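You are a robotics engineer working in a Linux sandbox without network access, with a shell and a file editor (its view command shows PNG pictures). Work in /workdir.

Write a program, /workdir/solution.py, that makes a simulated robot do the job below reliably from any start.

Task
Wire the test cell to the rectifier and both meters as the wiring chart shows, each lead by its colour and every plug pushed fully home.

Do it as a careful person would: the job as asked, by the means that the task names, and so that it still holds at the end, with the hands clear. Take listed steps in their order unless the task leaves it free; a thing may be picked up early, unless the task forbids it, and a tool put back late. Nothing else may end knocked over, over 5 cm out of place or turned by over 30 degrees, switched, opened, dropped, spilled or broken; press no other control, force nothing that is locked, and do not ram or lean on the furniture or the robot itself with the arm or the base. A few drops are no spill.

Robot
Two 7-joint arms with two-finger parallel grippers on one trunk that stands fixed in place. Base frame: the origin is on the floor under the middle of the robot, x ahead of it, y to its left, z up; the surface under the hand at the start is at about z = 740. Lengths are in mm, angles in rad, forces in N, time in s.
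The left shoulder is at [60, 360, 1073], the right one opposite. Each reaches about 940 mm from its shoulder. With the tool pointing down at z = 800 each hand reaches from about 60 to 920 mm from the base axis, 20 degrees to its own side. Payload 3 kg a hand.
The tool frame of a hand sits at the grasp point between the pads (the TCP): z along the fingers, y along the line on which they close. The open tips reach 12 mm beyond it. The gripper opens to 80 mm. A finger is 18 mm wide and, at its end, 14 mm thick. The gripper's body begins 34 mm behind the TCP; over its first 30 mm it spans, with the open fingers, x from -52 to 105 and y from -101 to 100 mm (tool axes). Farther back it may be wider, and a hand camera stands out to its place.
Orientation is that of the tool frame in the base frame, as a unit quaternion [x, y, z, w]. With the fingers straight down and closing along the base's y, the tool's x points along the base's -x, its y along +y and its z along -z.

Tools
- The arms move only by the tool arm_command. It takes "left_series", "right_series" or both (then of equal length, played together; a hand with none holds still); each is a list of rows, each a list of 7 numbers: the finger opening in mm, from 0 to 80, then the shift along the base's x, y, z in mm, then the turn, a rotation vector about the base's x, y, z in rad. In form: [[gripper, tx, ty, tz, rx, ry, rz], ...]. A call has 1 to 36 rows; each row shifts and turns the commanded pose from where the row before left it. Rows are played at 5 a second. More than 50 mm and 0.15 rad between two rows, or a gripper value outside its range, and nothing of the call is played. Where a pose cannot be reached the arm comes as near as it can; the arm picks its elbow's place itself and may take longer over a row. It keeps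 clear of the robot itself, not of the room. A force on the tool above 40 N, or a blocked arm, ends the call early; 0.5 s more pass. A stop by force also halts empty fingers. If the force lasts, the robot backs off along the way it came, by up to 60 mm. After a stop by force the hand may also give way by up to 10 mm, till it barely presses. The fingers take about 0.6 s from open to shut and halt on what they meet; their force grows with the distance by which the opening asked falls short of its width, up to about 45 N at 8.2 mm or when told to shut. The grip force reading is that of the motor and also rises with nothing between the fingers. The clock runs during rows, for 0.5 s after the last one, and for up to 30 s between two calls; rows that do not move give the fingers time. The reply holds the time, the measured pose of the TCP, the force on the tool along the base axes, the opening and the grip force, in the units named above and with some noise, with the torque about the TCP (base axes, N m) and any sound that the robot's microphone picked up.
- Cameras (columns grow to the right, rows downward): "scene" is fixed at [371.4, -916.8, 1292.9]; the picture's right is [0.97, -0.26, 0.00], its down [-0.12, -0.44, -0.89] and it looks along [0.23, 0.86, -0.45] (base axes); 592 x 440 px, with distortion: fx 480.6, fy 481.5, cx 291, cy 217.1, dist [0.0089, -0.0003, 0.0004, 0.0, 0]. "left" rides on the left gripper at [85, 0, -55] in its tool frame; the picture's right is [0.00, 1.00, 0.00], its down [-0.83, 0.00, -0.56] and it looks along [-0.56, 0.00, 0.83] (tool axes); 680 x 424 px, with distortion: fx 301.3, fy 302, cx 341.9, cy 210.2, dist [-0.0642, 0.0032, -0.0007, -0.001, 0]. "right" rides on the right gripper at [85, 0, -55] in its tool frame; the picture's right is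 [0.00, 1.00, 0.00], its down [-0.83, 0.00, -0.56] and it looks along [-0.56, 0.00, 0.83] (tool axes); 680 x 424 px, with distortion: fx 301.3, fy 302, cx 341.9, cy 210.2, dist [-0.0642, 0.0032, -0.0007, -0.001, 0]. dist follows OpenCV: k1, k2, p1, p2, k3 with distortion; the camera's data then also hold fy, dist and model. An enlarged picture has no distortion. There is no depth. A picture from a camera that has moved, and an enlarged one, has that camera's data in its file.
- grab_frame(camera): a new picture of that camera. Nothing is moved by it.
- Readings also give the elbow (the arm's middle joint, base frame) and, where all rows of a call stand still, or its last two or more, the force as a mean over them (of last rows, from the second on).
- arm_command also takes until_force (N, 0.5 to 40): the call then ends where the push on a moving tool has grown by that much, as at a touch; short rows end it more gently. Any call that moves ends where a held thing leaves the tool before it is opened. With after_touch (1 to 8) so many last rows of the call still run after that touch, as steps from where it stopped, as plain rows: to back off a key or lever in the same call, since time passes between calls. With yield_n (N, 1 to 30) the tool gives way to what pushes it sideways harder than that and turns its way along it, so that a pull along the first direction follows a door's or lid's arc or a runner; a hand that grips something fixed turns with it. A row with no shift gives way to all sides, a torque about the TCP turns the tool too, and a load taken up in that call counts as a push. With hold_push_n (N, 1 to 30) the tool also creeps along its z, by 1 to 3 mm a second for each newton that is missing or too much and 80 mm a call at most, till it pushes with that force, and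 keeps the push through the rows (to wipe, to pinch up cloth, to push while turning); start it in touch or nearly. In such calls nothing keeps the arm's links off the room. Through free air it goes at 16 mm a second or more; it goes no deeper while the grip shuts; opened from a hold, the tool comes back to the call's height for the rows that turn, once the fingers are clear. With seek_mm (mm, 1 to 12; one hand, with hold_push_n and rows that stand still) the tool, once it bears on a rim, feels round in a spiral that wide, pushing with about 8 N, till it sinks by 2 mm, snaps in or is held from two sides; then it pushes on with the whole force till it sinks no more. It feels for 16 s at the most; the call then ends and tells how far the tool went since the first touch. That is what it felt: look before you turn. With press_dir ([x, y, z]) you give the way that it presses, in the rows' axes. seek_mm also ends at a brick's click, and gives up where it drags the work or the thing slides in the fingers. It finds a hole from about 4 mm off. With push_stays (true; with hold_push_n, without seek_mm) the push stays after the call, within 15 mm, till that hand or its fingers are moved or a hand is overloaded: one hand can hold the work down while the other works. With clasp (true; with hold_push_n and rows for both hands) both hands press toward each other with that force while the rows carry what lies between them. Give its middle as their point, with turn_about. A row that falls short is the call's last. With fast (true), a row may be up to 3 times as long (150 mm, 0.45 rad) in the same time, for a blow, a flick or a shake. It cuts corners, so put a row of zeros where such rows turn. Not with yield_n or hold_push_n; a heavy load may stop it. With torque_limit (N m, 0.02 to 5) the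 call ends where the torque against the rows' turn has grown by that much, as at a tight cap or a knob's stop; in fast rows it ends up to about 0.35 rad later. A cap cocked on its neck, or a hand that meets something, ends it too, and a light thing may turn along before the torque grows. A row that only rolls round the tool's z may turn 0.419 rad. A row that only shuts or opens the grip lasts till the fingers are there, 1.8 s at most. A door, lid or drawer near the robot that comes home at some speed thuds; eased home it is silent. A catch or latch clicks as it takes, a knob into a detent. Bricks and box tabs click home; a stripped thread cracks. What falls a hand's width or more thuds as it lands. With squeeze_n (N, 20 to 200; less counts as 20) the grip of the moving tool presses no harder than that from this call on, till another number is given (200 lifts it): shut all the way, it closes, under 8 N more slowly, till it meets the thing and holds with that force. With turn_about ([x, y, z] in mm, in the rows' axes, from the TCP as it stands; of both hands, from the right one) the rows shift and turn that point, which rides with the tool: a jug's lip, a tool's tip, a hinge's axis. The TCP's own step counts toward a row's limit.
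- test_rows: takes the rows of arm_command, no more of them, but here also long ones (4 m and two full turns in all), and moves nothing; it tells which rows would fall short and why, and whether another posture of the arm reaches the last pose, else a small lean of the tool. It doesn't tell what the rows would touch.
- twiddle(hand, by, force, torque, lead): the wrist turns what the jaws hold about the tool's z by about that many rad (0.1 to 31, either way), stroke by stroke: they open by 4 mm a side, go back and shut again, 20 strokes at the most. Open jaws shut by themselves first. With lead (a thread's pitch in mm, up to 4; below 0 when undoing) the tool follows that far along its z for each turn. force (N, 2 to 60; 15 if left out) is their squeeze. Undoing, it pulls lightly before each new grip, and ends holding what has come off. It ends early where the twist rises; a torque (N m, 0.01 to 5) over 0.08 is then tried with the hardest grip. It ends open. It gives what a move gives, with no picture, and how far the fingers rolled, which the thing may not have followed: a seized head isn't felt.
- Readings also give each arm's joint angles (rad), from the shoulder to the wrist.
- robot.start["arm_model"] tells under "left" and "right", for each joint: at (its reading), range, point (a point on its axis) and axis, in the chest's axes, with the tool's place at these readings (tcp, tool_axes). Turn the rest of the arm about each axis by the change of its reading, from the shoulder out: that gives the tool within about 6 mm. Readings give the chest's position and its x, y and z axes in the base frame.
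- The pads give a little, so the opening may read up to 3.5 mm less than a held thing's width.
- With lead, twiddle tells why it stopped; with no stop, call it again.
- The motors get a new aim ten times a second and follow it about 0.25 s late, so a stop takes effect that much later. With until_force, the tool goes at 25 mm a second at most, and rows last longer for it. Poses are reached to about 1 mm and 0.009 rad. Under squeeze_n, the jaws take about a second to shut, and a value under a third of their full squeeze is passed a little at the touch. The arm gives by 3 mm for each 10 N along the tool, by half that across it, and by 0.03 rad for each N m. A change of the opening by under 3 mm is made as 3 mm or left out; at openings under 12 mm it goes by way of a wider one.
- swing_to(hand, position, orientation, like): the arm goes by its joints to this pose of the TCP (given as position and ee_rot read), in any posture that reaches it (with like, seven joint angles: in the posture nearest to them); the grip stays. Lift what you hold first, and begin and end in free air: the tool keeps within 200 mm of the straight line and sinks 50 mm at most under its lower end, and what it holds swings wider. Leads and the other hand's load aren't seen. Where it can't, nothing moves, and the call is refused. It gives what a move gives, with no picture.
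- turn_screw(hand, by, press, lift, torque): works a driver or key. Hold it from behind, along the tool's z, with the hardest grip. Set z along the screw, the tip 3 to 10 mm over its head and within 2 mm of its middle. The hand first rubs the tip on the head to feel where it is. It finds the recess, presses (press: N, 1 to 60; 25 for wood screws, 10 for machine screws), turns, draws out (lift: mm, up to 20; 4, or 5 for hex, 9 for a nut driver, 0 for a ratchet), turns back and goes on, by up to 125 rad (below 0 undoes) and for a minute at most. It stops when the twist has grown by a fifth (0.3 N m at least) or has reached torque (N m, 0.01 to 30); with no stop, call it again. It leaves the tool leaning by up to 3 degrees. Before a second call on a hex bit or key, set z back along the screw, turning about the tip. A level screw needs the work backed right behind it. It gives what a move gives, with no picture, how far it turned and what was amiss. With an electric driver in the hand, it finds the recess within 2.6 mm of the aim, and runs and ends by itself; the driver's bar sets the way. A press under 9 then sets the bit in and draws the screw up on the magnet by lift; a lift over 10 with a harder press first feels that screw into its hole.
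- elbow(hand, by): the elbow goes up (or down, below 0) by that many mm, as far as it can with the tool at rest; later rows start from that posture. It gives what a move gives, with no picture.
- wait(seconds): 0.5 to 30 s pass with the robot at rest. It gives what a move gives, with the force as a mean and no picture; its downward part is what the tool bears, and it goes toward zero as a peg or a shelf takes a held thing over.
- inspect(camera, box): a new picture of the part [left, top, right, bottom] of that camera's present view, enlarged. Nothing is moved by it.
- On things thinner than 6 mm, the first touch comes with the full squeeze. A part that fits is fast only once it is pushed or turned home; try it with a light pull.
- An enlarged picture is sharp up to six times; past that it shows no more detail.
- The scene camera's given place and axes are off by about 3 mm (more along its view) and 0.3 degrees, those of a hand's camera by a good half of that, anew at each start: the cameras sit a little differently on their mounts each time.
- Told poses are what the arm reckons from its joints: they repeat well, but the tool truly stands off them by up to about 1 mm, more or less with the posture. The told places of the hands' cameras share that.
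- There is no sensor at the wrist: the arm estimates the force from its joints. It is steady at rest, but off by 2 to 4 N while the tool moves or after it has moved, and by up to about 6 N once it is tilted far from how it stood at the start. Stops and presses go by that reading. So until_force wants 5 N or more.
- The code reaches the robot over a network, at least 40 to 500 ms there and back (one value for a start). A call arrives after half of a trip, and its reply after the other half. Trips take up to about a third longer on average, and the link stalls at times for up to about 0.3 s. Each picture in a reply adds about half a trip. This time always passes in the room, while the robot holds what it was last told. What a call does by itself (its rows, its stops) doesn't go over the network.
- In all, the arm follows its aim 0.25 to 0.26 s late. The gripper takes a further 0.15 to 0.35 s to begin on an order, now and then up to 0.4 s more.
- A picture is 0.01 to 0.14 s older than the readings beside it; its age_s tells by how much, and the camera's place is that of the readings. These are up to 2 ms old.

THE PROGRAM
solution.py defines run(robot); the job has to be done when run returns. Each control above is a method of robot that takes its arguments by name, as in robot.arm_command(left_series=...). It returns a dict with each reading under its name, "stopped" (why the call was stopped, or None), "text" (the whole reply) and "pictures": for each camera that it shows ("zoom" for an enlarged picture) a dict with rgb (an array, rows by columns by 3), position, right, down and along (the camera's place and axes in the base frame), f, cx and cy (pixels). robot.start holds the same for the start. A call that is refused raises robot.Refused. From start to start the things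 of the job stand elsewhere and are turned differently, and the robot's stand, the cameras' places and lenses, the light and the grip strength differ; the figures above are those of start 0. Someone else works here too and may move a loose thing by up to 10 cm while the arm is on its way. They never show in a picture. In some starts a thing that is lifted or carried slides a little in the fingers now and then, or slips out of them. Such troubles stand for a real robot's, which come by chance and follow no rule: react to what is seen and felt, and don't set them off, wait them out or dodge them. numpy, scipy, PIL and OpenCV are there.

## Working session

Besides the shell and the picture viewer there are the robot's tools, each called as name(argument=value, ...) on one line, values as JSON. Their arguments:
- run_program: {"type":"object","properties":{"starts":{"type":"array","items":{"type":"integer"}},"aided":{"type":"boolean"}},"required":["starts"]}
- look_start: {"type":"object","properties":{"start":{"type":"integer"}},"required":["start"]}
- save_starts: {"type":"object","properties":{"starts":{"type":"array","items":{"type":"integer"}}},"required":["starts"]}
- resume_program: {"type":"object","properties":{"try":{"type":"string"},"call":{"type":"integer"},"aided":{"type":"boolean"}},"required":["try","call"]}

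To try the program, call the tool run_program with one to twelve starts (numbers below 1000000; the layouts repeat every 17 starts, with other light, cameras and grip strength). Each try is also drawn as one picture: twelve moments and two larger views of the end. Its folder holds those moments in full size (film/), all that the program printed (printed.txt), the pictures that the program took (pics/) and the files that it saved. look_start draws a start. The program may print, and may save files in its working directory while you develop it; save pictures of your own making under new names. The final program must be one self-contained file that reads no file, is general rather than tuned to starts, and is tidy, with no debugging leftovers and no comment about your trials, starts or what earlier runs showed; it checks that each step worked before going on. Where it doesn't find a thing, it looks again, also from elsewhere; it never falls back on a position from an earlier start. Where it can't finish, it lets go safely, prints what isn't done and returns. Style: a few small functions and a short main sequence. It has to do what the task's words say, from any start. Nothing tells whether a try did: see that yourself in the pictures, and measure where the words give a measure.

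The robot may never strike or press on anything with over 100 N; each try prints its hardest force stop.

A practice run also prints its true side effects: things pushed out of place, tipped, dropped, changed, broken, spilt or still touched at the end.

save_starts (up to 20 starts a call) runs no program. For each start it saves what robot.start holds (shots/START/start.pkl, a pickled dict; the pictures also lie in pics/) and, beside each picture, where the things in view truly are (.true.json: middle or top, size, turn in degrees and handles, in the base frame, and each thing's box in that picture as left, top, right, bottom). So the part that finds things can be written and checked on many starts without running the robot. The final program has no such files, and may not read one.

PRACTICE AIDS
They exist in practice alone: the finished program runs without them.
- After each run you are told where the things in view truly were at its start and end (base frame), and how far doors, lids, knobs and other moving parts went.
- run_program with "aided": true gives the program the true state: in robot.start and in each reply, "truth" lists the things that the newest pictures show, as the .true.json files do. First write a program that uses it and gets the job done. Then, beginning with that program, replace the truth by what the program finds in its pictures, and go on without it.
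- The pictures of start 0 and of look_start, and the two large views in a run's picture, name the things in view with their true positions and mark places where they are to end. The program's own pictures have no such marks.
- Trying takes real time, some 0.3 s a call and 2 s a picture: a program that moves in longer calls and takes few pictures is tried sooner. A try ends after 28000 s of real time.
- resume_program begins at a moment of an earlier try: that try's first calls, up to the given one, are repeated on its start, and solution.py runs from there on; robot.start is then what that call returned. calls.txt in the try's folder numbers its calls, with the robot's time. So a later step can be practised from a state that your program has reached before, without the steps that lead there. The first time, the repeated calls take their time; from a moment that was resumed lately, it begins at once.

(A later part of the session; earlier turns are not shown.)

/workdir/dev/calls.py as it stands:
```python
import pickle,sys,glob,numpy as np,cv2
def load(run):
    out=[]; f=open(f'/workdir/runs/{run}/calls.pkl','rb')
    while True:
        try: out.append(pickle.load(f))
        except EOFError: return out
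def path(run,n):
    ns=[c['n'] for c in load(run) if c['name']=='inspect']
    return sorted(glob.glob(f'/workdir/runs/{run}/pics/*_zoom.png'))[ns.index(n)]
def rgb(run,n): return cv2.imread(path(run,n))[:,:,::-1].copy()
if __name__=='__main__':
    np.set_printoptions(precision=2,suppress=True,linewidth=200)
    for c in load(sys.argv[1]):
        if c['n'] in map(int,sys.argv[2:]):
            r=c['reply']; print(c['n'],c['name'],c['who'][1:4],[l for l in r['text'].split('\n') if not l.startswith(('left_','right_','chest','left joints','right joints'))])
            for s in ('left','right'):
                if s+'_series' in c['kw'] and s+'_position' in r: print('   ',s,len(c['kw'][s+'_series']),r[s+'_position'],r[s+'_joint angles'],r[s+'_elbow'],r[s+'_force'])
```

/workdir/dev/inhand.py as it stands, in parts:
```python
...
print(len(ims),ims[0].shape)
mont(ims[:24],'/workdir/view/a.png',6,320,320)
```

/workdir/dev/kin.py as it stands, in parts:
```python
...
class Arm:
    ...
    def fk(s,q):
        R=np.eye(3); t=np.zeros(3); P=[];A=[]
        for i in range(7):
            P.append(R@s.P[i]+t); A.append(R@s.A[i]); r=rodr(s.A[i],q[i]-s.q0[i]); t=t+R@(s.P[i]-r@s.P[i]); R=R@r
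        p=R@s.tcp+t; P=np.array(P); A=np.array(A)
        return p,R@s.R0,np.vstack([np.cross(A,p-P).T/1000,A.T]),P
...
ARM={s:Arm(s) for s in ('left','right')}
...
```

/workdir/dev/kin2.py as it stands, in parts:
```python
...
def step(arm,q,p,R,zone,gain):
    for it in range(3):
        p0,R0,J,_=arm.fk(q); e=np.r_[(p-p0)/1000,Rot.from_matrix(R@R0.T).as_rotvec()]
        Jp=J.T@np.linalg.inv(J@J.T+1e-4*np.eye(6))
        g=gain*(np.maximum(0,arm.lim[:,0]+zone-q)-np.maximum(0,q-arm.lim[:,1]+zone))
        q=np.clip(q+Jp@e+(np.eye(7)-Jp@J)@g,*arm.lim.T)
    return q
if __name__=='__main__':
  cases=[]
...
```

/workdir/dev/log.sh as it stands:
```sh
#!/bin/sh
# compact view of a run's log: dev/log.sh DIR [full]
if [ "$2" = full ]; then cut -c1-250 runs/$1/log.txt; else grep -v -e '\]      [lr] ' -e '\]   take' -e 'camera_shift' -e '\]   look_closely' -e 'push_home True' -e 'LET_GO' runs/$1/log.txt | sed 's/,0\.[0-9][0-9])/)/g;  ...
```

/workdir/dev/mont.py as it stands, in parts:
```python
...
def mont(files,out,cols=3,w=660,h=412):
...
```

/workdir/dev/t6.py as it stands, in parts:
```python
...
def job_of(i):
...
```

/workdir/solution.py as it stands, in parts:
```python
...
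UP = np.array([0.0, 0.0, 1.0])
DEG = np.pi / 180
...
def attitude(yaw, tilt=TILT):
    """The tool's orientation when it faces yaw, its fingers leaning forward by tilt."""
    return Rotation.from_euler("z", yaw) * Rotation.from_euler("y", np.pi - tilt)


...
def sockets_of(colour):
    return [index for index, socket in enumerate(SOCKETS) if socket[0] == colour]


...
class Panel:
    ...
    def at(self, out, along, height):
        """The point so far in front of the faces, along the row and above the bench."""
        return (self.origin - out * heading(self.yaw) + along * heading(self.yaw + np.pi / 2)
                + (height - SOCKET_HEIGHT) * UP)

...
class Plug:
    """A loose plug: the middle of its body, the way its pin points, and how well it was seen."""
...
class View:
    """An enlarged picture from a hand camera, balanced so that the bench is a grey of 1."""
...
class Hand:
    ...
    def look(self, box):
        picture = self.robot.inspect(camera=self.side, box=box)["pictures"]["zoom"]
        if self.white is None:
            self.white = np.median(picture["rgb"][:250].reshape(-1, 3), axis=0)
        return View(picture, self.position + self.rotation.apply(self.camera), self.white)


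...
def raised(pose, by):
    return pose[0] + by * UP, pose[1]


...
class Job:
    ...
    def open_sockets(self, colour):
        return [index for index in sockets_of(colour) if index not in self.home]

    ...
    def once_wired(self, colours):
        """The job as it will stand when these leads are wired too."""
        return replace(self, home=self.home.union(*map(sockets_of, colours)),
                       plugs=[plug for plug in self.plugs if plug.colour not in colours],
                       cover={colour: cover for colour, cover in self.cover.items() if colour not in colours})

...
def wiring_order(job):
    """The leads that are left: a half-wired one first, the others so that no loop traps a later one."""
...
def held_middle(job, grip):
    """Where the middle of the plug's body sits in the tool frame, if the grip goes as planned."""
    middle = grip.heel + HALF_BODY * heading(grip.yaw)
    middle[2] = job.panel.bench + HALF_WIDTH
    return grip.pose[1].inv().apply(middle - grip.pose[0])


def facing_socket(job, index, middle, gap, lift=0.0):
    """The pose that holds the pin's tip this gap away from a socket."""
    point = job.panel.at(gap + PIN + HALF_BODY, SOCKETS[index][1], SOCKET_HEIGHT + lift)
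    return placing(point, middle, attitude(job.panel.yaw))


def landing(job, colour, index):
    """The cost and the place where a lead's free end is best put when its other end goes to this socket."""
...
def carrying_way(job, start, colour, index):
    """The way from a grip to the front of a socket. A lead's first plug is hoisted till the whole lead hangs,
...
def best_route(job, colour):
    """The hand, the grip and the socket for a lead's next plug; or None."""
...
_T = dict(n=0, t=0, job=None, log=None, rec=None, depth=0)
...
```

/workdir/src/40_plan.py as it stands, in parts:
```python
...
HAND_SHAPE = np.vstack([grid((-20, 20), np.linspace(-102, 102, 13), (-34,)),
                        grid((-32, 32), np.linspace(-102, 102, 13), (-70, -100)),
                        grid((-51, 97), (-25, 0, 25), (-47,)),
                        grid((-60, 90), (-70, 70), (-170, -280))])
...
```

```bash
cd /workdir && cat > dev/kin3.py <<'EOF'
import sys,json; sys.path.insert(0,'dev'); sys.path.insert(0,'.')
from kin2 import *
import solution as S, t6
from solution import attitude,raised,DEG,UP,Plug,replace
def follow(arm,q,way,res=40):
    p,R,_,_=arm.fk(q); R=Rot.from_matrix(R); worst=9; short=0; qs=[]
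    for g,F in way:
        tw=(F*R.inv()).as_rotvec(); n=int(np.ceil(max(1,np.linalg.norm(g-p)/res,np.linalg.norm(tw)/0.12)))
        for k in range(1,n+1):
            pp=p+(g-p)*k/n; q=step(arm,q,pp,(Rot.from_rotvec(tw*k/n)*R).as_matrix(),0.3,0.3)
            m=np.minimum(q-arm.lim[:,0],arm.lim[:,1]-q); m[5]+=0.15; worst=min(worst,m.min()); short=max(short,np.linalg.norm(arm.fk(q)[0]-pp))
        p,R=g,F; qs.append(q)
    return (worst if short<4 else -1),qs
def tasks():
    rng=np.random.default_rng(0)
    for i in range(17):
        job=t6.job_of(i); S._T['job']=job; o=S.wiring_order(job)
        for n,c in enumerate(o):
            j=job.once_wired(o[:n]); r=S.best_route(j,c)
            if not r: continue
            hand,grip,idx=r; yield i,j,c,hand,grip,idx
            out,al=S.landing(j,c,idx)[1]; side=1 if idx==min(S.sockets_of(c)) else -1
            j2=replace(j,home=j.home|{idx},plugs=[Plug(c,j.panel.at(out+rng.uniform(-20,30),al,6.5),side*rng.uniform(50,100)*DEG)])
            r=S.best_route(j2,c)
            if r: yield (i,j2,c,*r)
def way_of(job,c,grip,idx):
    m=S.held_middle(job,grip); home=S.facing_socket(job,idx,m,-18)
    return [raised(grip.pose,150),grip.pose,*S.carrying_way(job,grip.pose,c,idx),S.facing_socket(job,idx,m,55,-20),home,(home[0]+[-20,0,110],home[1])]
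def posture(arm,pose,phi):
    q=arm.q0+np.array([phi,0.6,-phi,-0.3,0,-0.3,0]); p,R,_,_=arm.fk(q)
    return follow(arm,q,[pose])[1][0]
if __name__=='__main__':
    T=list(tasks()); pickle.dump([(i,c,h.side,way_of(j,c,g,idx),len(j.open_sockets(c)),idx,j.panel.origin) for i,j,c,h,g,idx in T],open('dev/tasks.pkl','wb')); print(len(T))
EOF
python3 dev/kin3.py && cat > dev/kin4.py <<'EOF'
import sys; sys.path.insert(0,'dev')
from kin3 import *
T=pickle.load(open('dev/tasks.pkl','rb')); res=[]
PH=(-1.0,-0.5,0,0.5,1.0)
for i,c,side,way,n,idx,o in T:
    arm=ARM[side]; sg=1 if side=='left' else -1
    look=(o+[-200,311+sg*225,292],attitude(0,-8*DEG))
    q=follow(arm,arm.q0,[look])[1][0]; base=follow(arm,q,way+[look])[0]
    ms=[follow(arm,posture(arm,way[0],phi),way)[0] for phi in PH]
    yaw=np.degrees(np.arctan2(-way[1][1].apply([0,1,0])[0],way[1][1].apply([0,1,0])[1]))
    res.append([base,*ms])
    if base<0.15 or max(ms)<0.3: print(i,c[:3],n,side[0],idx,way[1][0][:2].round(),round(yaw*sg),round(base,2),np.array(ms))
res=np.array(res); print((res<0).mean(0),(res<0.15).mean(0),(res[:,1:].max(1)<0.15).mean())
EOF
time python3 dev/kin4.py
```

```text
154
0 red 1 l 8 [501. 237.] 48 0.0 [0.  0.  0.  0.  0.4]
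0 ora 2 r 5 [587. -84.] 93 0.0 [0.  0.  0.  0.  0.2]
0 ora 1 l 6 [532. 134.] 9 0.0 [0.  0.  0.  0.3 0.5]
0 bla 2 r 4 [ 646. -144.] 59 -1 [-1 -1 -1 -1 -1]
0 bla 1 l 9 [498. 261.] 81 0.0 [0.  0.  0.  0.  0.3]
0 yel 2 r 0 [ 643. -427.] 61 0.07 [-1.   0.1  0.4  0.3  0.4]
0 yel 1 r 3 [ 506. -119.] -71 -1 [ 0.5  0.5 -1.  -1.  -1. ]
1 blu 1 r 1 [ 511. -231.] 82 0.0 [0.  0.  0.  0.  0.4]
1 yel 2 r 3 [ 520. -135.] 88 0.0 [0.  0.  0.  0.  0.1]
1 yel 1 r 0 [ 491. -264.] 50 0.0 [0.  0.  0.  0.  0.3]
1 ora 1 l 6 [489. 229.] 37 0.0 [-1.   0.   0.   0.   0.2]
1 bla 2 l 9 [515. 369.] 70 0.0 [0.  0.  0.  0.  0.2]
2 blu 2 r 2 [ 620. -244.] 89 0.0 [0.  0.  0.  0.2 0.2]
2 blu 1 r 1 [ 492. -373.] 62 0.0 [0.  0.  0.  0.  0.3]
2 red 1 l 8 [519. 236.] 56 0.0 [0.  0.  0.  0.  0.5]
2 ora 2 r 6 [ 573. -124.] 83 -1 [-1 -1 -1 -1 -1]
2 ora 1 r 5 [ 532. -101.] 56 0.0 [0.  0.  0.  0.2 0.6]
2 yel 2 r 0 [ 489. -269.] 81 0.0 [0.  0.  0.  0.  0.2]
2 yel 1 r 3 [ 502. -118.] -67 -1 [ 0.4  0.4 -1.  -1.  -1. ]
2 bla 2 l 9 [536. 311.] 65 0.0 [0.  0.  0.  0.  0.4]
2 bla 1 r 4 [503. -66.] 54 0.0 [0.  0.  0.  0.2 0.5]
3 red 1 l 8 [539. 284.] 84 0.0 [0.  0.  0.  0.  0.4]
3 blu 1 r 1 [ 552. -282.] 68 0.0 [0.  0.  0.  0.2 0.6]
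3 ora 2 r 5 [488. -85.] 92 0.0 [0.  0.  0.  0.  0.2]
3 ora 1 l 6 [550. 177.] 54 0.0 [0.  0.  0.  0.2 0.6]
3 yel 2 l 3 [513. 123.] 89 -1 [-1 -1 -1 -1 -1]
3 yel 1 r 0 [ 580. -314.] 71 0.0 [0.  0.  0.1 0.4 0.5]
3 bla 2 l 9 [631. 437.] 70 0.05 [0.  0.  0.2 0.5 0.5]
3 bla 1 r 4 [557. -16.] 51 0.0 [0.  0.  0.1 0.3 0.6]
4 blu 2 r 2 [ 587. -148.] 69 0.0 [0.  0.  0.  0.1 0.2]
4 blu 1 r 1 [ 464. -281.] 79 0.0 [-1.   0.   0.   0.   0.4]
4 yel 2 l 3 [515. 123.] 93 -1 [-1 -1 -1 -1 -1]
4 yel 1 r 0 [ 437. -316.] 53 0.0 [-1.   0.   0.  -1.   0.1]
4 ora 2 r 5 [542. -27.] 68 0.0 [0.  0.  0.  0.1 0.4]
4 ora 1 l 6 [456. 173.] 66 0.0 [0.  0.  0.  0.  0.2]
4 red 2 l 8 [618. 292.] 40 0.0 [ 0.   0.   0.1 -1.   0.3]
4 red 1 l 7 [454. 123.] -52 -1 [ 0.2 -1.   0.1  0.2 -1. ]
4 bla 2 l 9 [441. 384.] 72 0.0 [-1.  0.  0. -1. -1.]
4 bla 1 r 4 [469. -14.] 80 0.0 [0.  0.  0.  0.  0.2]
5 ora 2 l 6 [647. 266.] 88 0.0 [0.  0.  0.  0.2 0.4]
5 ora 1 r 5 [574. -52.] 66 0.0 [0.  0.  0.  0.2 0.4]
5 bla 2 r 4 [ 722. -300.] 34 -1 [-1 -1 -1 -1 -1]
5 bla 1 l 9 [583. 311.] 77 0.0 [0.  0.  0.  0.2 0.5]
5 blu 2 r 1 [ 640. -238.] 82 0.0 [0.  0.  0.1 0.3 0.5]
5 yel 2 r 0 [ 605. -350.] 71 0.0 [0.  0.  0.2 0.3 0.6]
6 blu 2 r 2 [ 586. -392.] 75 0.0 [0.  0.  0.1 0.2 0.2]
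6 blu 1 r 1 [ 466. -335.] 43 0.0 [-1.   0.   0.   0.   0.1]
6 yel 2 r 3 [577.  73.] -83 0.26 [ 0.  -1.   0.1  0.3  0.1]
6 yel 1 r 0 [ 465. -364.] 75 0.0 [-1.   0.   0.   0.   0.3]
6 ora 2 r 5 [ 527. -107.] 80 0.0 [0.  0.  0.  0.  0.3]
6 ora 1 l 6 [471. 125.] 53 0.0 [0.  0.  0.  0.  0.3]
6 red 2 l 8 [610. 251.] 38 0.0 [0.  0.  0.1 0.4 0.3]
6 red 1 l 7 [462.  73.] -45 -1 [ 0.2  0.2 -1.  -1.  -1. ]
6 bla 2 l 9 [559. 352.] 65 0.0 [0.  0.  0.  0.2 0.3]
6 bla 1 r 4 [481. -65.] 64 0.0 [0.  0.  0.  0.  0.4]
7 yel 2 l 3 [615. 262.] 88 -1 [-1 -1 -1 -1 -1]
7 yel 1 r 0 [ 579. -264.] 82 0.0 [0.  0.  0.  0.2 0.5]
7 bla 2 l 9 [598. 388.] 62 0.0 [0.  0.  0.1 0.4 0.5]
8 blu 2 r 1 [ 630. -343.] 88 0.0 [0.  0.  0.1 0.2 0.4]
8 blu 1 r 2 [ 509. -154.] -56 -1 [ 0.4  0.4 -1.   0.1 -1. ]
8 yel 1 r 0 [ 508. -364.] 85 0.0 [0.  0.  0.  0.  0.4]
8 ora 2 l 6 [641. 129.] 60 0.0 [0.  0.  0.1 0.3 0.6]
8 ora 1 r 5 [ 487. -103.] 58 0.0 [0.  0.  0.  0.1 0.5]
8 bla 2 l 9 [537. 372.] 80 0.0 [ 0.   0.   0.  -1.   0.4]
8 bla 1 r 4 [497. -65.] 60 0.0 [0.  0.  0.  0.1 0.4]
9 blu 2 r 2 [589.  58.] -68 0.26 [ 0.  -1.   0.   0.2  0. ]
9 blu 1 r 1 [ 461. -332.] 74 0.0 [-1.   0.   0.   0.   0.3]
9 ora 2 l 5 [567. 156.] 69 0.0 [0.  0.  0.  0.  0.2]
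9 ora 1 l 6 [466. 125.] 72 0.0 [0.  0.  0.  0.  0.2]
9 yel 2 r 0 [ 415. -359.] 89 0.0 [-1.   0.  -1.   0.   0.2]
9 yel 1 r 3 [ 453. -119.] -82 -1 [ 0.3 -1.   0.2  0.2 -1. ]
9 bla 2 l 9 [570. 344.] 62 0.0 [0.  0.  0.  0.3 0.3]
9 bla 1 r 4 [481. -64.] 71 0.0 [0.  0.  0.  0.  0.3]
10 blu 2 r 1 [ 615. -274.] 76 0.0 [0.  0.  0.1 0.2 0.5]
10 blu 1 r 2 [ 492. -106.] -83 -1 [ 0.5  0.5 -1.  -1.   0.6]
10 yel 2 l 3 [656. 202.] 39 -1 [-1 -1 -1 -1 -1]
10 yel 1 r 0 [ 537. -314.] 78 0.0 [-1.   0.   0.   0.2  0.4]
10 ora 2 r 5 [591. -26.] 81 0.0 [0.  0.  0.  0.1 0.2]
10 ora 1 l 6 [490. 175.] 83 0.0 [0.  0.  0.  0.  0.2]
10 bla 2 l 9 [448. 249.] 70 0.0 [0.3 0.  0.  0.  0. ]
10 bla 1 r 4 [531. -14.] 84 0.0 [0.  0.  0.  0.  0.2]
11 blu 2 r 2 [ 598. -321.] 56 -1 [0.  0.  0.1 0.2 0.2]
11 blu 1 r 1 [ 443. -372.] 76 0.0 [-1.   0.   0.   0.   0.2]
11 yel 2 l 3 [586. 153.] 67 -1 [-1 -1 -1 -1 -1]
11 yel 1 r 0 [ 459. -367.] 47 0.0 [-1.   0.   0.  -1.   0.1]
11 red 2 l 8 [591. 332.] 63 0.0 [0.  0.  0.  0.3 0.3]
11 red 1 l 7 [448.  76.] -81 -1 [ 0.4 -1.  -1.  -1.  -1. ]
11 ora 2 r 5 [ 519. -113.] 72 0.0 [0.  0.  0.  0.1 0.4]
11 ora 1 l 6 [474. 123.] 77 0.0 [0.  0.  0.  0.  0.2]
11 bla 2 l 9 [456. 266.] 74 0.0 [ 0.3  0.   0.  -1.  -1. ]
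11 bla 1 r 4 [466. -64.] 82 0.0 [0.  0.  0.  0.  0.2]
12 blu 1 r 1 [ 535. -372.] 72 -1 [ 0.  -1.   0.   0.2  0.4]
12 yel 2 r 0 [ 513. -262.] 82 0.0 [0.  0.  0.  0.  0.3]
12 yel 1 r 3 [ 501. -119.] -51 -1 [ 0.3  0.3 -1.  -1.  -1. ]
12 ora 2 l 6 [609. 224.] 72 0.0 [0.  0.  0.  0.2 0.5]
12 ora 1 r 5 [ 496. -102.] 51 0.0 [0.  0.  0.  0.1 0.6]
12 bla 2 l 9 [499. 200.] 71 0.0 [ 0.   0.   0.  -1.   0.3]
12 bla 1 r 4 [497. -65.] 61 0.0 [0.  0.  0.  0.1 0.4]
13 red 1 l 8 [536. 325.] 53 0.0 [0.  0.  0.  0.1 0.4]
13 yel 2 r 0 [ 558. -261.] 78 0.0 [0.  0.  0.  0.2 0.6]
13 ora 2 r 5 [629. -32.] 73 0.0 [0.  0.  0.  0.2 0.3]
13 ora 1 l 6 [537. 176.] 63 0.0 [0.  0.  0.  0.1 0.4]
13 bla 2 l 9 [475. 233.] 80 0.0 [ 0.   0.  -1.  -1.   0.2]
13 bla 1 r 4 [570. -16.] 47 0.0 [0.  0.  0.1 0.3 0.6]
14 blu 2 r 1 [ 680. -299.] 72 0.07 [0.  0.1 0.2 0.5 0.6]
14 blu 1 r 2 [ 540. -106.] -61 -1 [ 0.5  0.5  0.5 -1.   0.6]
14 ora 2 l 6 [686. 235.] 63 0.1 [0.  0.  0.2 0.5 0.7]
14 ora 1 r 5 [577. -54.] 49 0.0 [0.  0.  0.1 0.3 0.7]
14 yel 2 l 3 [595. 216.] 77 -1 [-1 -1 -1 -1 -1]
14 yel 1 r 0 [ 556. -355.] 63 0.0 [0.  0.  0.  0.4 0.5]
14 bla 2 l 9 [512. 250.] 80 0.0 [ 0.   0.  -1.  -1.   0.3]
14 bla 1 r 4 [545. -15.] 63 0.0 [0.  0.  0.  0.2 0.4]
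15 blu 2 r 2 [ 554. -191.] 78 0.0 [0.  0.  0.  0.1 0.1]
15 blu 1 r 1 [ 450. -298.] 56 0.0 [-1.   0.   0.   0.   0.2]
15 red 2 l 7 [602. 313.] 55 0.0 [0.  0.  0.  0.2 0.2]
15 red 1 l 8 [445. 276.] 66 0.0 [0. 0. 0. 0. 0.]
15 yel 2 r 0 [ 487. -352.] 77 -1 [0.  0.  0.  0.  0.2]
15 yel 1 r 3 [ 436. -117.] -53 -1 [ 0.2 -1.   0.1  0.2  0.4]
15 ora 2 r 6 [ 542. -106.] 70 0.0 [ 0.  -1.  -1.   0.1  0.2]
15 ora 1 r 5 [460. -99.] 80 0.0 [0.  0.  0.  0.  0.2]
15 bla 2 l 9 [525. 351.] 62 0.0 [0.  0.  0.  0.1 0.3]
15 bla 1 r 4 [440. -67.] 42 0.0 [0.  0.  0.  0.  0.5]
16 blu 2 r 1 [ 608. -172.] 87 0.0 [ 0.   0.   0.   0.2 -1. ]
16 blu 1 r 2 [ 518. -106.] -80 -1 [ 0.5  0.5  0.5 -1.   0.6]
16 yel 2 l 3 [636. 203.] 63 -1 [-1 -1 -1 -1 -1]
16 yel 1 r 0 [ 555. -368.] 76 0.0 [0.  0.  0.  0.3 0.4]
16 red 2 l 8 [648. 330.] 53 0.04 [0.  0.  0.2 0.5 0.5]
16 red 1 l 7 [517. 125.] -76 -1 [ 0.5  0.5 -1.  -1.   0.6]
16 ora 1 r 5 [535. -50.] 68 0.0 [0.  0.  0.  0.1 0.4]
16 bla 2 l 9 [505. 235.] 74 0.0 [0. 0. 0. 0. 0.]
16 bla 1 r 4 [532. -14.] 68 0.0 [0.  0.  0.  0.1 0.3]
[0.2 0.2 0.1 0.1 0.2 0.1] [0.8 0.8 0.8 0.8 0.6 0.2] 0.11688311688311688
real	0m55.485s
user	0m55.568s
sys	0m0.069s
```

```bash
cd /workdir && cat > dev/kin5.py <<'EOF'
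import sys; sys.path.insert(0,'dev')
from kin3 import *
H=S.HAND_SHAPE[:-8]; H=np.vstack([H,[[0,30,12],[0,-30,12],[130,0,-60]]])
for side,q in (('left',[0.407,0.693,0.122,1.684,2.367,-0.435,-2.004]),('left',[0.614,0.661,-0.126,1.504,2.847,-0.572,-2.398]),('right',[-2.855,-0.435,2.866,2.306,-0.78,-0.115,0.857]),('left',[2.857,-1.721,-1.67,1.454,-2.18,1.288,1.281])):
    arm=ARM[side]; q=np.array(q); p,R,_,_=arm.fk(q); R=Rot.from_matrix(R); sg=1 if side=='left' else -1
    print(side,p.round())
    for name,way in (('none',[]),('back',[(p+[-150,0,30],R)]),('back+up',[(p+[-150,0,30],R),(p+[-170,0,150],R)]),('diag',[(p+[-160,0,150],R)]),('tilt',[(p+[-130,0,170],attitude(0,45*DEG))])):
        m,qs=follow(arm,q,way) if way else (0,[q]); q1=qs[-1]
        goal=follow(arm,arm.q0,[(np.array([490,sg*225,1080]),attitude(0,-8*DEG))])[1][0]
        pts=np.vstack([(lambda f:f[0]+H@f[1].T)(arm.fk(q1+(goal-q1)*s)) for s in np.linspace(0,1,30)])
        low=pts[pts[:,2]<900]
        print('  ',name,round(m,2),q1,'swing: maxx',pts[:,0].max().round(),'minz',pts[:,2].min().round(),'maxx low',low[:,0].max().round() if len(low) else None)
EOF
python3 dev/kin5.py; grep -h swing runs/008*/calls.txt | head -3; python3 - <<'EOF'
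import sys; sys.path.insert(0,'/workdir/dev')
from calls import *
for run in ('008_start13','008_start11','008_start15'):
    C=load(run)
    for k,c in enumerate(C):
        if c['name']=='swing_to':
            s=c['kw']['hand']; print(run,c['n'],np.round(C[k-1]['reply'][s+'_joint angles'],2),np.round(c['reply'][s+'_joint angles'],2),round(c['reply']['time']-C[k-1]['reply']['time'],1),[l for l in c['reply']['text'].split('\n') if not l.startswith(('left_','right_','chest','left joints','right joints','time','stops'))])
EOF
```

```text
left [642. 155. 846.]
   none 0 [ 0.4  0.7  0.1  1.7  2.4 -0.4 -2. ] swing: maxx 749.0 minz 835.0 maxx low 698.0
   back 0.35 [ 1.1  0.4 -0.4  2.3  2.3 -0.3 -1.6] swing: maxx 618.0 minz 865.0 maxx low 554.0
   back+up 0.18 [ 0.8  0.1 -0.1  2.2  2.6 -0.6 -2. ] swing: maxx 645.0 minz 985.0 maxx low None
   diag 0.17 [ 0.6  0.1  0.1  2.2  2.5 -0.6 -2. ] swing: maxx 650.0 minz 985.0 maxx low None
   tilt 0.35 [ 2.1  0.2 -1.4  2.4  1.9 -0.3 -1.2] swing: maxx 599.0 minz 961.0 maxx low None
left [640. 108. 914.]
   none 0 [ 0.6  0.7 -0.1  1.5  2.8 -0.6 -2.4] swing: maxx 768.0 minz 903.0 maxx low None
   back 0.11 [ 1.   0.3 -0.2  2.1  2.6 -0.5 -1.9] swing: maxx 652.0 minz 933.0 maxx low None
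   back+up -1 [ 0.9  0.1 -0.2  2.   2.7 -0.6 -2.1] swing: maxx 664.0 minz 1043.0 maxx low None
   diag -1 [ 0.8  0.1 -0.   2.   2.7 -0.6 -2.1] swing: maxx 669.0 minz 1043.0 maxx low None
   tilt -1 [ 1.4  0.  -0.6  2.2  2.1 -0.6 -1.5] swing: maxx 636.0 minz 1031.0 maxx low None
right [ 644. -286.  855.]
   none 0 [-2.9 -0.4  2.9  2.3 -0.8 -0.1  0.9] swing: maxx 682.0 minz 844.0 maxx low 663.0
   back 0.19 [-1.7 -0.2  1.8  2.8 -0.6 -0.3  0.8] swing: maxx 590.0 minz 874.0 maxx low 531.0
   back+up 0.16 [ 0.2 -0.4 -0.1  2.9 -0.5  0.2  0.6] swing: maxx 553.0 minz 994.0 maxx low None
   diag 0.05 [-2.5  0.4  2.6  2.8 -0.9  0.3  0.8] swing: maxx 557.0 minz 874.0 maxx low 485.0
   tilt 0.21 [-0.6 -0.4  0.6  2.8 -0.9 -0.3  1. ] swing: maxx 588.0 minz 976.0 maxx low None
left [720. -38. 792.]
   none 0 [ 2.9 -1.7 -1.7  1.5 -2.2  1.3  1.3] swing: maxx 826.0 minz 781.0 maxx low 782.0
   back 0.06 [ 2.7 -1.5 -1.8  2.  -2.1  1.4  1.6] swing: maxx 686.0 minz 811.0 maxx low 627.0
   back+up 0.06 [ 2.6 -1.4 -1.5  2.1 -1.9  1.5  1.6] swing: maxx 627.0 minz 931.0 maxx low None
   diag 0.05 [ 2.7 -1.4 -1.5  2.  -1.9  1.5  1.6] swing: maxx 635.0 minz 931.0 maxx low None
   tilt 0.05 [ 2.6 -1.3 -1.6  2.1 -2.2  1.5  1.7] swing: maxx 647.0 minz 912.0 maxx low None
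150 265.1 s swing_to
174 301.9 s swing_to
202 366.7 s swing_to
008_start13 158 [ 2.14 -1.29 -1.26  1.85 -1.09  1.86  0.96] [ 0.4   0.06 -0.2   1.95  0.04  1.28  0.18] 4.1 []
008_start13 225 [ 2.12 -0.62 -1.59  1.88 -0.56  1.42  0.69] [0.25 0.09 0.03 1.91 0.03 1.28 0.26] 4.0 []
008_start13 246 [ 1.21  0.14 -0.97  1.92  0.15  1.28  0.17] [0.24 0.08 0.03 1.92 0.04 1.27 0.26] 2.7 []
008_start11 130 [-0.69 -0.38  0.85  2.28  0.31  1.27 -0.02] [ 0.13 -0.25  0.1   2.3   0.06  1.22  0.2 ] 2.9 []
008_start11 152 [-2.13  0.33  2.43  2.29 -0.18  1.25  0.41] [ 0.13 -0.25  0.1   2.29  0.06  1.23  0.21] 4.8 []
008_start11 176 [-1.69  0.57  2.07  2.27 -0.44  1.33  0.63] [ 0.13 -0.25  0.09  2.3   0.06  1.23  0.2 ] 4.2 []
008_start11 197 [-1.24 -0.89  1.18  2.22  0.76  1.55 -0.39] [ 0.12 -0.24  0.1   2.29  0.06  1.23  0.2 ] 3.8 []
008_start15 35 [-2.16  0.32  2.44  2.28 -0.17  1.24  0.39] [-0.07 -0.25  0.28  2.28  0.09  1.24  0.16] 4.4 []
008_start15 57 [-2.16  0.33  2.44  2.29 -0.18  1.24  0.39] [-0.06 -0.26  0.27  2.3   0.1   1.22  0.15] 4.5 []
008_start15 101 [-2.07  0.26  2.46  2.24 -0.11  1.23  0.47] [ 0.29 -0.2   0.05  2.24  0.07  1.23  0.32] 4.8 []
008_start15 124 [-1.73  0.53  2.09  2.26 -0.41  1.31  0.59] [-0.05 -0.24  0.26  2.28  0.1   1.24  0.16] 3.7 []
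```

```bash
cd /workdir && cat > dev/ins.py <<'EOF'
import sys,json; sys.path.insert(0,'/workdir/dev')
from calls import *
from scipy.spatial.transform import Rotation
np.set_printoptions(precision=1,suppress=True,linewidth=220)
P=json.load(open('/workdir/dev/panels.json')); AL=np.array([0,54,135,193,251,309,390,444,542,622])
for run in sys.argv[1:]:
    C=load(run); i=int(run.split('start')[1])%17; x0,y0=P[str(i)]
    for k,c in enumerate(C):
        if c['name']=='inspect' and 'push_home' in c['who']:
            m=c['meta']; side=m['side']; T=c['reply']['truth']; T=T['things'] if isinstance(T,dict) else T
            t=min((t for t in T if 'plug' in t['name']),key=lambda t:np.linalg.norm(t['centre']-m['pos']))
            idx=np.argmin(abs(AL+y0-t['centre'][1])); seq=[]
            for d in C[k+1:k+6]:
                if 'push_home' not in d['who']: break
                r=d['reply']; seq.append(('S' if 'seek_mm' in d['kw'] else '')+f"{m['pos'][0]*-1+r[side+'_position'][0]:.1f}/{r[side+'_position'][1]-m['pos'][1]:.1f}/{r[side+'_position'][2]-m['pos'][2]:.1f}"+('*' if 'snap' in r['text'] else ''))
            R=Rotation.from_quat(m['quat']); z=R.apply([0,0,1]); y=R.apply([0,1,0])
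            print(i,c['n'],side[0],t['name'][:3],idx,np.array(t['centre'])-[x0,y0+AL[idx],788],'tilt',t['tilt'],'yaw',t['yaw'],'hand tilt %.1f yaw %.1f roll %.1f'%(np.degrees(np.arctan2(z[0],-z[2])),np.degrees(-y[0]),np.degrees(y[2])),'o',m['opening'],*seq)
EOF
python3 dev/ins.py 008_start11 008_start15 008_start13 008_start4
```

```text
11 27 r blu 2 [-42.   0.  -1.] tilt 86 yaw -4.0 hand tilt 28.0 yaw -0.3 roll 0.1 o 12.1 14.8/-0.2/-1.0 14.9/0.0/-2.2 15.3/0.1/-4.0
11 51 r blu 2 [-38.   0.   1.] tilt 81 yaw -2.0 hand tilt 28.1 yaw 0.2 roll 0.2 o 12.1 10.8/0.1/0.4 S16.1/0.7/2.9 16.1/0.7/2.8 16.3/0.7/2.7
11 76 r blu 2 [-43.   0.   3.] tilt 82 yaw -2.0 hand tilt 28.0 yaw 0.0 roll 0.1 o 12.1 17.0/-0.2/-0.1 21.1/0.5/0.7 24.8/0.3/-0.9
11 100 r blu 2 [-46.   1.   2.] tilt 76 yaw 4.0 hand tilt 28.1 yaw -0.0 roll 0.0 o 12.3 17.8/-0.8/0.3 19.2/0.5/0.3 19.7/0.4/-0.9
11 124 r blu 2 [-36.   1.   0.] tilt 90 yaw -40.0 hand tilt 27.8 yaw 0.0 roll -0.4 o 11.9 17.2/-0.3/0.2 26.7/0.1/0.0*
11 145 r blu 1 [-38.   0.   0.] tilt 90 yaw -91.0 hand tilt 28.2 yaw -0.1 roll 0.0 o 12.1 16.6/1.2/0.0 28.0/1.3/-0.2*
11 170 r yel 3 [-39.   0.   1.] tilt 98 yaw 2.0 hand tilt 27.8 yaw -0.1 roll 0.1 o 11.7 11.4/0.3/-1.0 S32.2/0.8/1.3*
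11 191 r yel 0 [-41.   1.   1.] tilt 90 yaw 130.0 hand tilt 28.2 yaw -0.3 roll -0.1 o 12.1 17.7/-0.1/-0.7 31.1/-0.1/-0.4*
11 214 l red 8 [-41.  -1.   0.] tilt 90 yaw 74.0 hand tilt 28.1 yaw -0.0 roll 0.4 o 12.1 17.9/0.8/0.1 30.7/0.8/0.5*
11 234 l red 7 [-39.   0.   1.] tilt 90 yaw 166.0 hand tilt 28.0 yaw -0.2 roll 0.2 o 12.1 16.7/0.9/-0.8 28.7/0.4/-1.0*
15 27 r blu 2 [-40.  -1.  -2.] tilt 90 yaw -19.0 hand tilt 28.1 yaw 0.1 roll 0.1 o 11.9 11.9/-0.6/-0.3 S25.2/1.9/2.5 28.1/2.1/2.2 30.0/2.0/2.1*
15 50 r blu 1 [-39.  -2.   0.] tilt 90 yaw -123.0 hand tilt 28.0 yaw 0.1 roll -0.1 o 11.9 17.2/1.4/0.4 29.3/1.8/0.2*
15 74 l red 7 [-40.  -2.   0.] tilt 90 yaw 59.0 hand tilt 28.0 yaw 0.6 roll 0.1 o 11.9 12.3/0.2/-0.6 S25.7/3.3/0.9 30.5/3.3/0.8*
15 95 l red 8 [-36.  -2.   0.] tilt 91 yaw -140.0 hand tilt 28.2 yaw 0.2 roll -0.1 o 11.8 16.5/1.7/-0.3 26.6/2.2/-0.2*
15 118 r yel 0 [-40.  -1.   0.] tilt 90 yaw 171.0 hand tilt 28.1 yaw 0.5 roll -0.0 o 11.9 17.1/1.5/-0.1 30.2/1.7/0.3*
15 139 r yel 3 [-37.  -2.   0.] tilt 90 yaw -66.0 hand tilt 28.1 yaw -0.2 roll -0.2 o 12.0 8.8/1.0/-0.5 S27.0/2.8/-0.5*
13 27 l red 7 [-37.   0.  -2.] tilt 90 yaw -161.0 hand tilt 28.0 yaw 0.1 roll -0.0 o 11.9 9.4/-0.8/0.7 S27.9/0.2/2.0*
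13 47 l red 8 [-38.   0.   0.] tilt 90 yaw 86.0 hand tilt 27.8 yaw 0.3 roll -0.4 o 12.2 16.5/0.7/-0.5 28.0/0.6/-0.1*
13 69 r blu 2 [-38.   0.   0.] tilt 90 yaw -168.0 hand tilt 28.0 yaw 0.1 roll 0.1 o 11.9 16.1/0.9/-0.3 27.4/1.1/0.0*
13 89 r blu 1 [-37.   0.   0.] tilt 94 yaw -178.0 hand tilt 28.1 yaw -0.0 roll -0.1 o 11.9 16.5/0.9/-1.0 27.0/1.3/0.0*
13 111 r ora 5 [-39.  -1.   0.] tilt 91 yaw -147.0 hand tilt 28.1 yaw -0.0 roll -0.1 o 11.9 16.2/1.3/0.0 28.7/1.3/0.2*
13 131 l ora 6 [-35.  -1.  -1.] tilt 90 yaw 31.0 hand tilt 28.1 yaw 0.2 roll -0.1 o 11.9 17.5/0.9/0.6 25.6/1.1/0.4*
13 176 l bla 4 [-39.  -1.   2.] tilt 85 yaw 177.0 hand tilt 28.2 yaw 0.1 roll 0.4 o 12.4 16.1/1.2/0.4 17.6/1.2/0.1 30.1/1.2/-3.1*
13 197 l bla 9 [-33.  -1.  -1.] tilt 90 yaw 5.0 hand tilt 28.0 yaw -0.1 roll 0.1 o 11.9 16.5/1.3/0.3 22.9/1.1/0.3*
13 219 r yel 0 [-36.  -1.   0.] tilt 90 yaw -59.0 hand tilt 27.9 yaw -0.1 roll 0.2 o 11.9 17.6/1.1/0.5 26.1/1.4/0.3*
13 240 r yel 3 [-38.  -2.   0.] tilt 90 yaw -138.0 hand tilt 28.1 yaw 0.3 roll -0.3 o 12.2 16.8/2.2/-0.5 27.9/2.3/-0.1*
4 27 r blu 2 [-39.   1.   0.] tilt 90 yaw 75.0 hand tilt 28.1 yaw 0.1 roll -0.3 o 12.2 16.8/0.0/0.3 29.2/0.4/0.3*
4 48 r blu 1 [-38.   1.  -1.] tilt 90 yaw 0.0 hand tilt 28.2 yaw 0.2 roll -0.1 o 11.9 16.8/0.1/0.4 27.9/0.3/0.9*
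4 71 l red 8 [-39.  -1.   0.] tilt 89 yaw -90.0 hand tilt 28.0 yaw 0.1 roll -0.0 o 12.2 17.3/0.6/0.2 29.1/1.1/-0.4*
4 91 l red 7 [-37.  -1.   1.] tilt 90 yaw -89.0 hand tilt 28.1 yaw -0.0 roll 0.0 o 12.2 15.4/1.0/-0.7 27.2/1.3/-0.9*
```

```bash
cd /workdir && python3 - <<'EOF'
import sys; sys.path.insert(0,'/workdir/dev')
from calls import *
from scipy.spatial.transform import Rotation
np.set_printoptions(precision=1,suppress=True,linewidth=220)
C=load('008_start11')
for c in C:
    r=c['reply']
    if c['n']<105 and c['name']=='inspect' and ('plug_in' in c['who'][:3] or 'push_home' in c['who'] or 'look_closely' in c['who']):
        m=c['meta']; T=r['truth']; T=T['things'] if isinstance(T,dict) else T
        t=min((t for t in T if 'blue plug' in t['name']),key=lambda t:np.linalg.norm(t['centre']-m['pos']))
        print(c['n'],c['who'][1],np.array(t['centre'])-m['pos'],t['tilt'],t['yaw'],t['foot_top_z'],m['opening'],g)
    if 'right_gripper_force' in r: g=r['right_gripper_force']
EOF
dev/log.sh 008_start11 | sed -n '/^\[ 37 /,/^\[103 /p' | grep truth | cut -c1-130
python3 - <<'EOF'
import sys; sys.path.insert(0,'/workdir/dev')
from calls import *; from mont import mont
ims=[]
for run,ns in (('008_start11',(24,27,48,51,73,76,97,100,121,124,167,170)),):
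    for n in ns:
        im=cv2.imread(path(run,n)); cv2.putText(im,str(n),(5,30),0,1,(0,255,0),2); ims.append(im)
mont(ims,'/workdir/view/a.png',4,480,299)
EOF
```

```text
15 look_closely [  6.7 -10.8 -82.1] 90 125.0 [740.0, 753.0] 41.8 0.0
24 plug_in [ 13.4   0.4 -12.2] 86 2.0 [759.0, 776.0] 12.1 42.4
27 push_home [ 14.4   0.7 -11.9] 86 -4.0 [779.0, 796.0] 12.1 42.7
39 look_closely [ 20.   -0.4 -78.8] 81 -4.0 [737.0, 759.0] 22.0 0.0
48 plug_in [19.1  0.9 -9.5] 81 -1.0 [760.0, 781.0] 12.1 43.1
51 push_home [19.2  0.7 -9.1] 81 -2.0 [778.0, 800.0] 12.1 42.9
64 look_closely [ 15.2  -5.  -77.9] 78 -10.0 [736.0, 761.0] 31.9 0.1
73 plug_in [12.9  0.7 -7.8] 82 -2.0 [760.0, 780.0] 12.1 43.0
76 push_home [13.1 -0.1 -6.9] 82 -2.0 [780.0, 801.0] 12.1 42.9
88 look_closely [ 14.4   3.6 -78.6] 76 -7.0 [736.0, 762.0] 42.2 0.1
97 plug_in [10.2  0.2 -8.6] 75 4.0 [756.0, 784.0] 12.3 42.9
100 push_home [10.3  0.6 -8.3] 76 4.0 [777.0, 804.0] 12.3 43.2
[ 43    89]    truth hand [129.6 137.3 380. ] [189. 139.  92.] tilt 2 [111. 136. 371.] tilt 81
[ 44    92]    truth hand [134.5  -2.5 379.8] [195. -54.  97.] tilt 12 [115.  -3. 372.] tilt 81
[ 45    93]    truth hand [135.1  -3.8 310. ] [193.  27.  28.] tilt 14 [116.  -4. 301.] tilt 81
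[ 46    96]    truth hand [134.4 134.1  85.9] [218.  26.   7.] tilt 90 [116. 134.  77.] tilt 81
[ 68   142]    truth hand [130.3 140.9 380.4] [185. 167.  93.] tilt 4 [119. 135. 373.] tilt 82
[ 69   144]    truth hand [135.   -3.2 379.4] [198.   5.  92.] tilt 3 [122.  -3. 372.] tilt 82
[ 70   145]    truth hand [135.2  -4.2 310.1] [201.  20.  29.] tilt 10 [122.  -4. 303.] tilt 82
[ 71   148]    truth hand [135.3 135.8  87.1] [247. -39.   6.] tilt 90 [122. 136.  80.] tilt 82
[ 92   194]    truth hand [129.6 136.  379.9] [191. 109.  98.] tilt 3 [120. 139. 373.] tilt 76
[ 93   196]    truth hand [135.2  -3.5 379.9] [197.  50. 103.] tilt 13 [125.  -4. 372.] tilt 76
[ 94   198]    truth hand [134.7  -3.7 310.2] [201. -25.  29.] tilt 7 [124.  -4. 302.] tilt 76
[ 95   201]    truth hand [134.8 134.6  87.2] [217.   1.   6.] tilt 90 [125. 134.  79.] tilt 76
```

View /workdir/view/a.png

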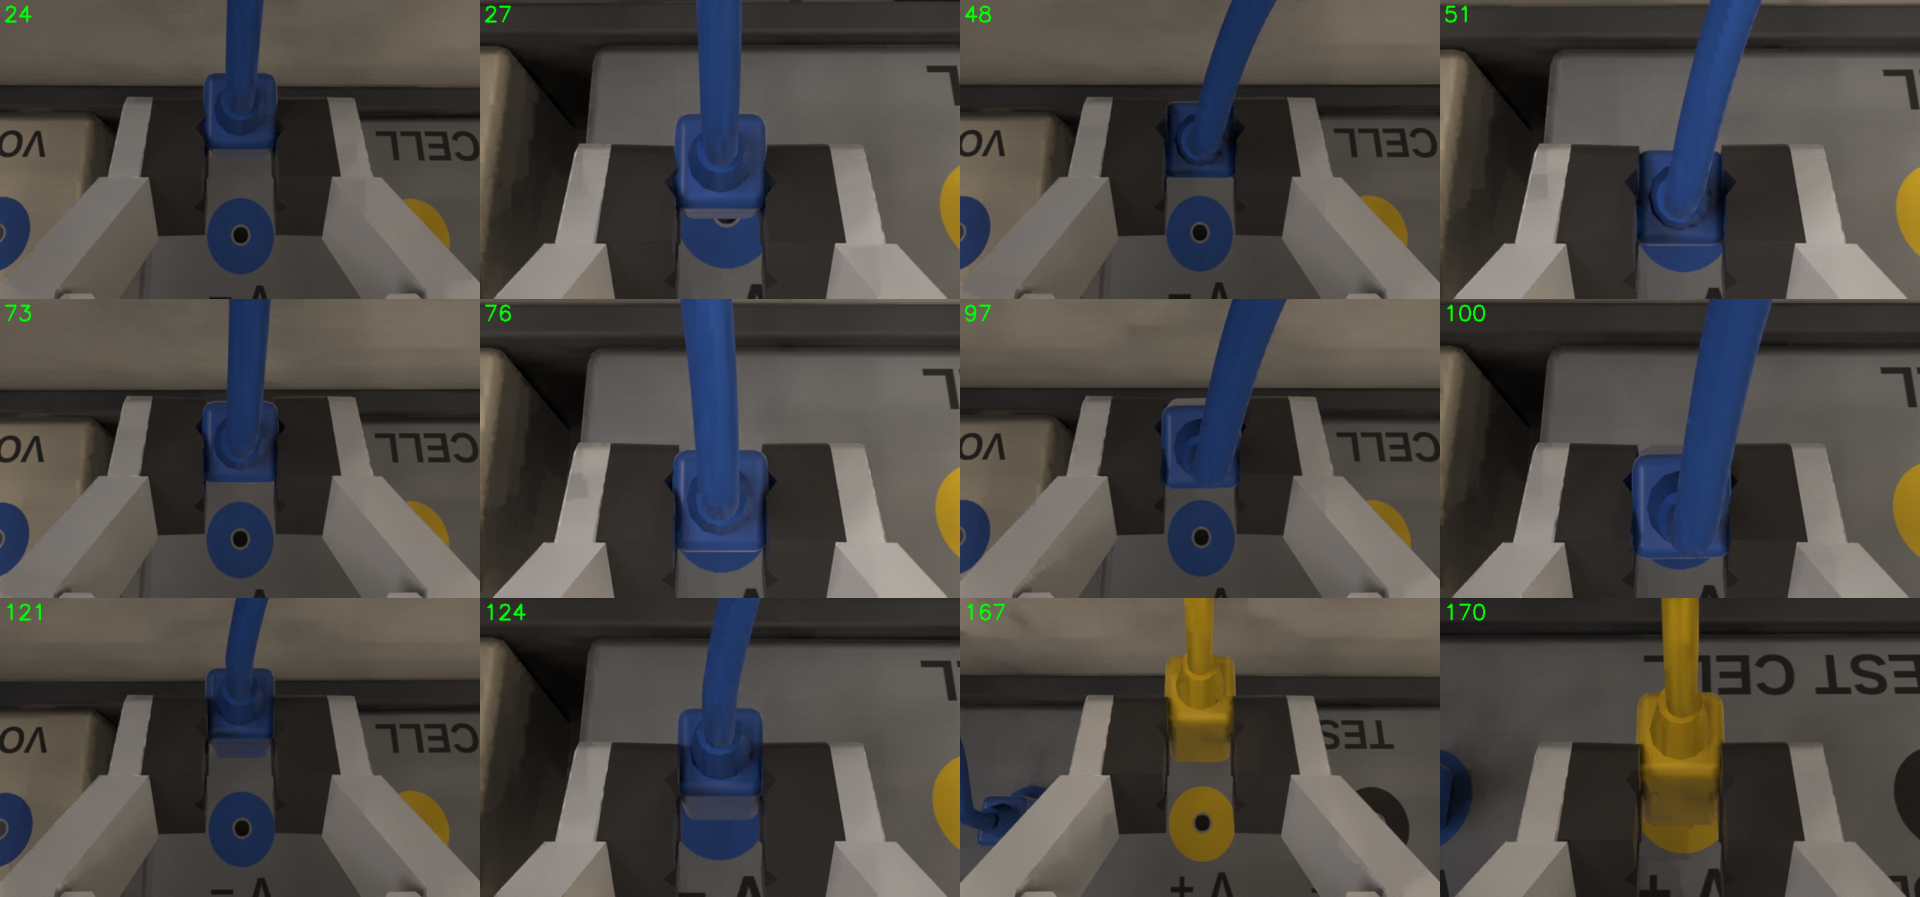

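```bash
cd /workdir && cat > dev/held.py <<'EOF'
import sys,json,glob; sys.path.insert(0,'/workdir/dev'); sys.path.insert(0,'/workdir')
from calls import *
import solution as S
from scipy.spatial.transform import Rotation
def view_of(run,c,files):
    p=dict(c['reply']['pictures']['zoom']); m=c['meta']; p['rgb']=cv2.imread(files[c['n']])[:,:,::-1].copy()
    R=Rotation.from_quat(m['quat']); return S.View(p,m['pos']+R.apply(m['camera']),m['white'] if m['white'] is not None else np.median(p['rgb'][:250].reshape(-1,3),axis=0))
def files_of(run,C): return dict(zip([c['n'] for c in C if c['name']=='inspect'],sorted(glob.glob(f'/workdir/runs/{run}/pics/*_zoom.png'))))
def samples(runs,who=('plug_in',)):
    for run in runs:
        C=load(run); F=files_of(run,C)
        for c in C:
            if c['name']=='inspect' and c['who'][1] in who and 'truth' in c['reply']:
                m=c['meta']; T=c['reply']['truth']; T=T['things'] if isinstance(T,dict) else T
                t=min((t for t in T if 'plug' in t['name']),key=lambda t:np.linalg.norm(t['centre']-m['pos']))
                yield run,c,view_of(run,c,F),t
if __name__=='__main__':
    from mont import mont
    ims=[]
    for run,c,v,t in samples(['008_start13','008_start15','008_start4','008_start11']):
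        im=np.clip(v.rgb[60:400,255:425,::-1]**0.7*190,0,255).astype(np.uint8).copy(); cv2.putText(im,f"{c['n']} {t['tilt']}",(2,330),0,0.7,(0,255,0),2); ims.append(im)
    mont(ims,'/workdir/view/a.png',12,160,320)
EOF
python3 dev/held.py && echo ok
```

```text
ok
```

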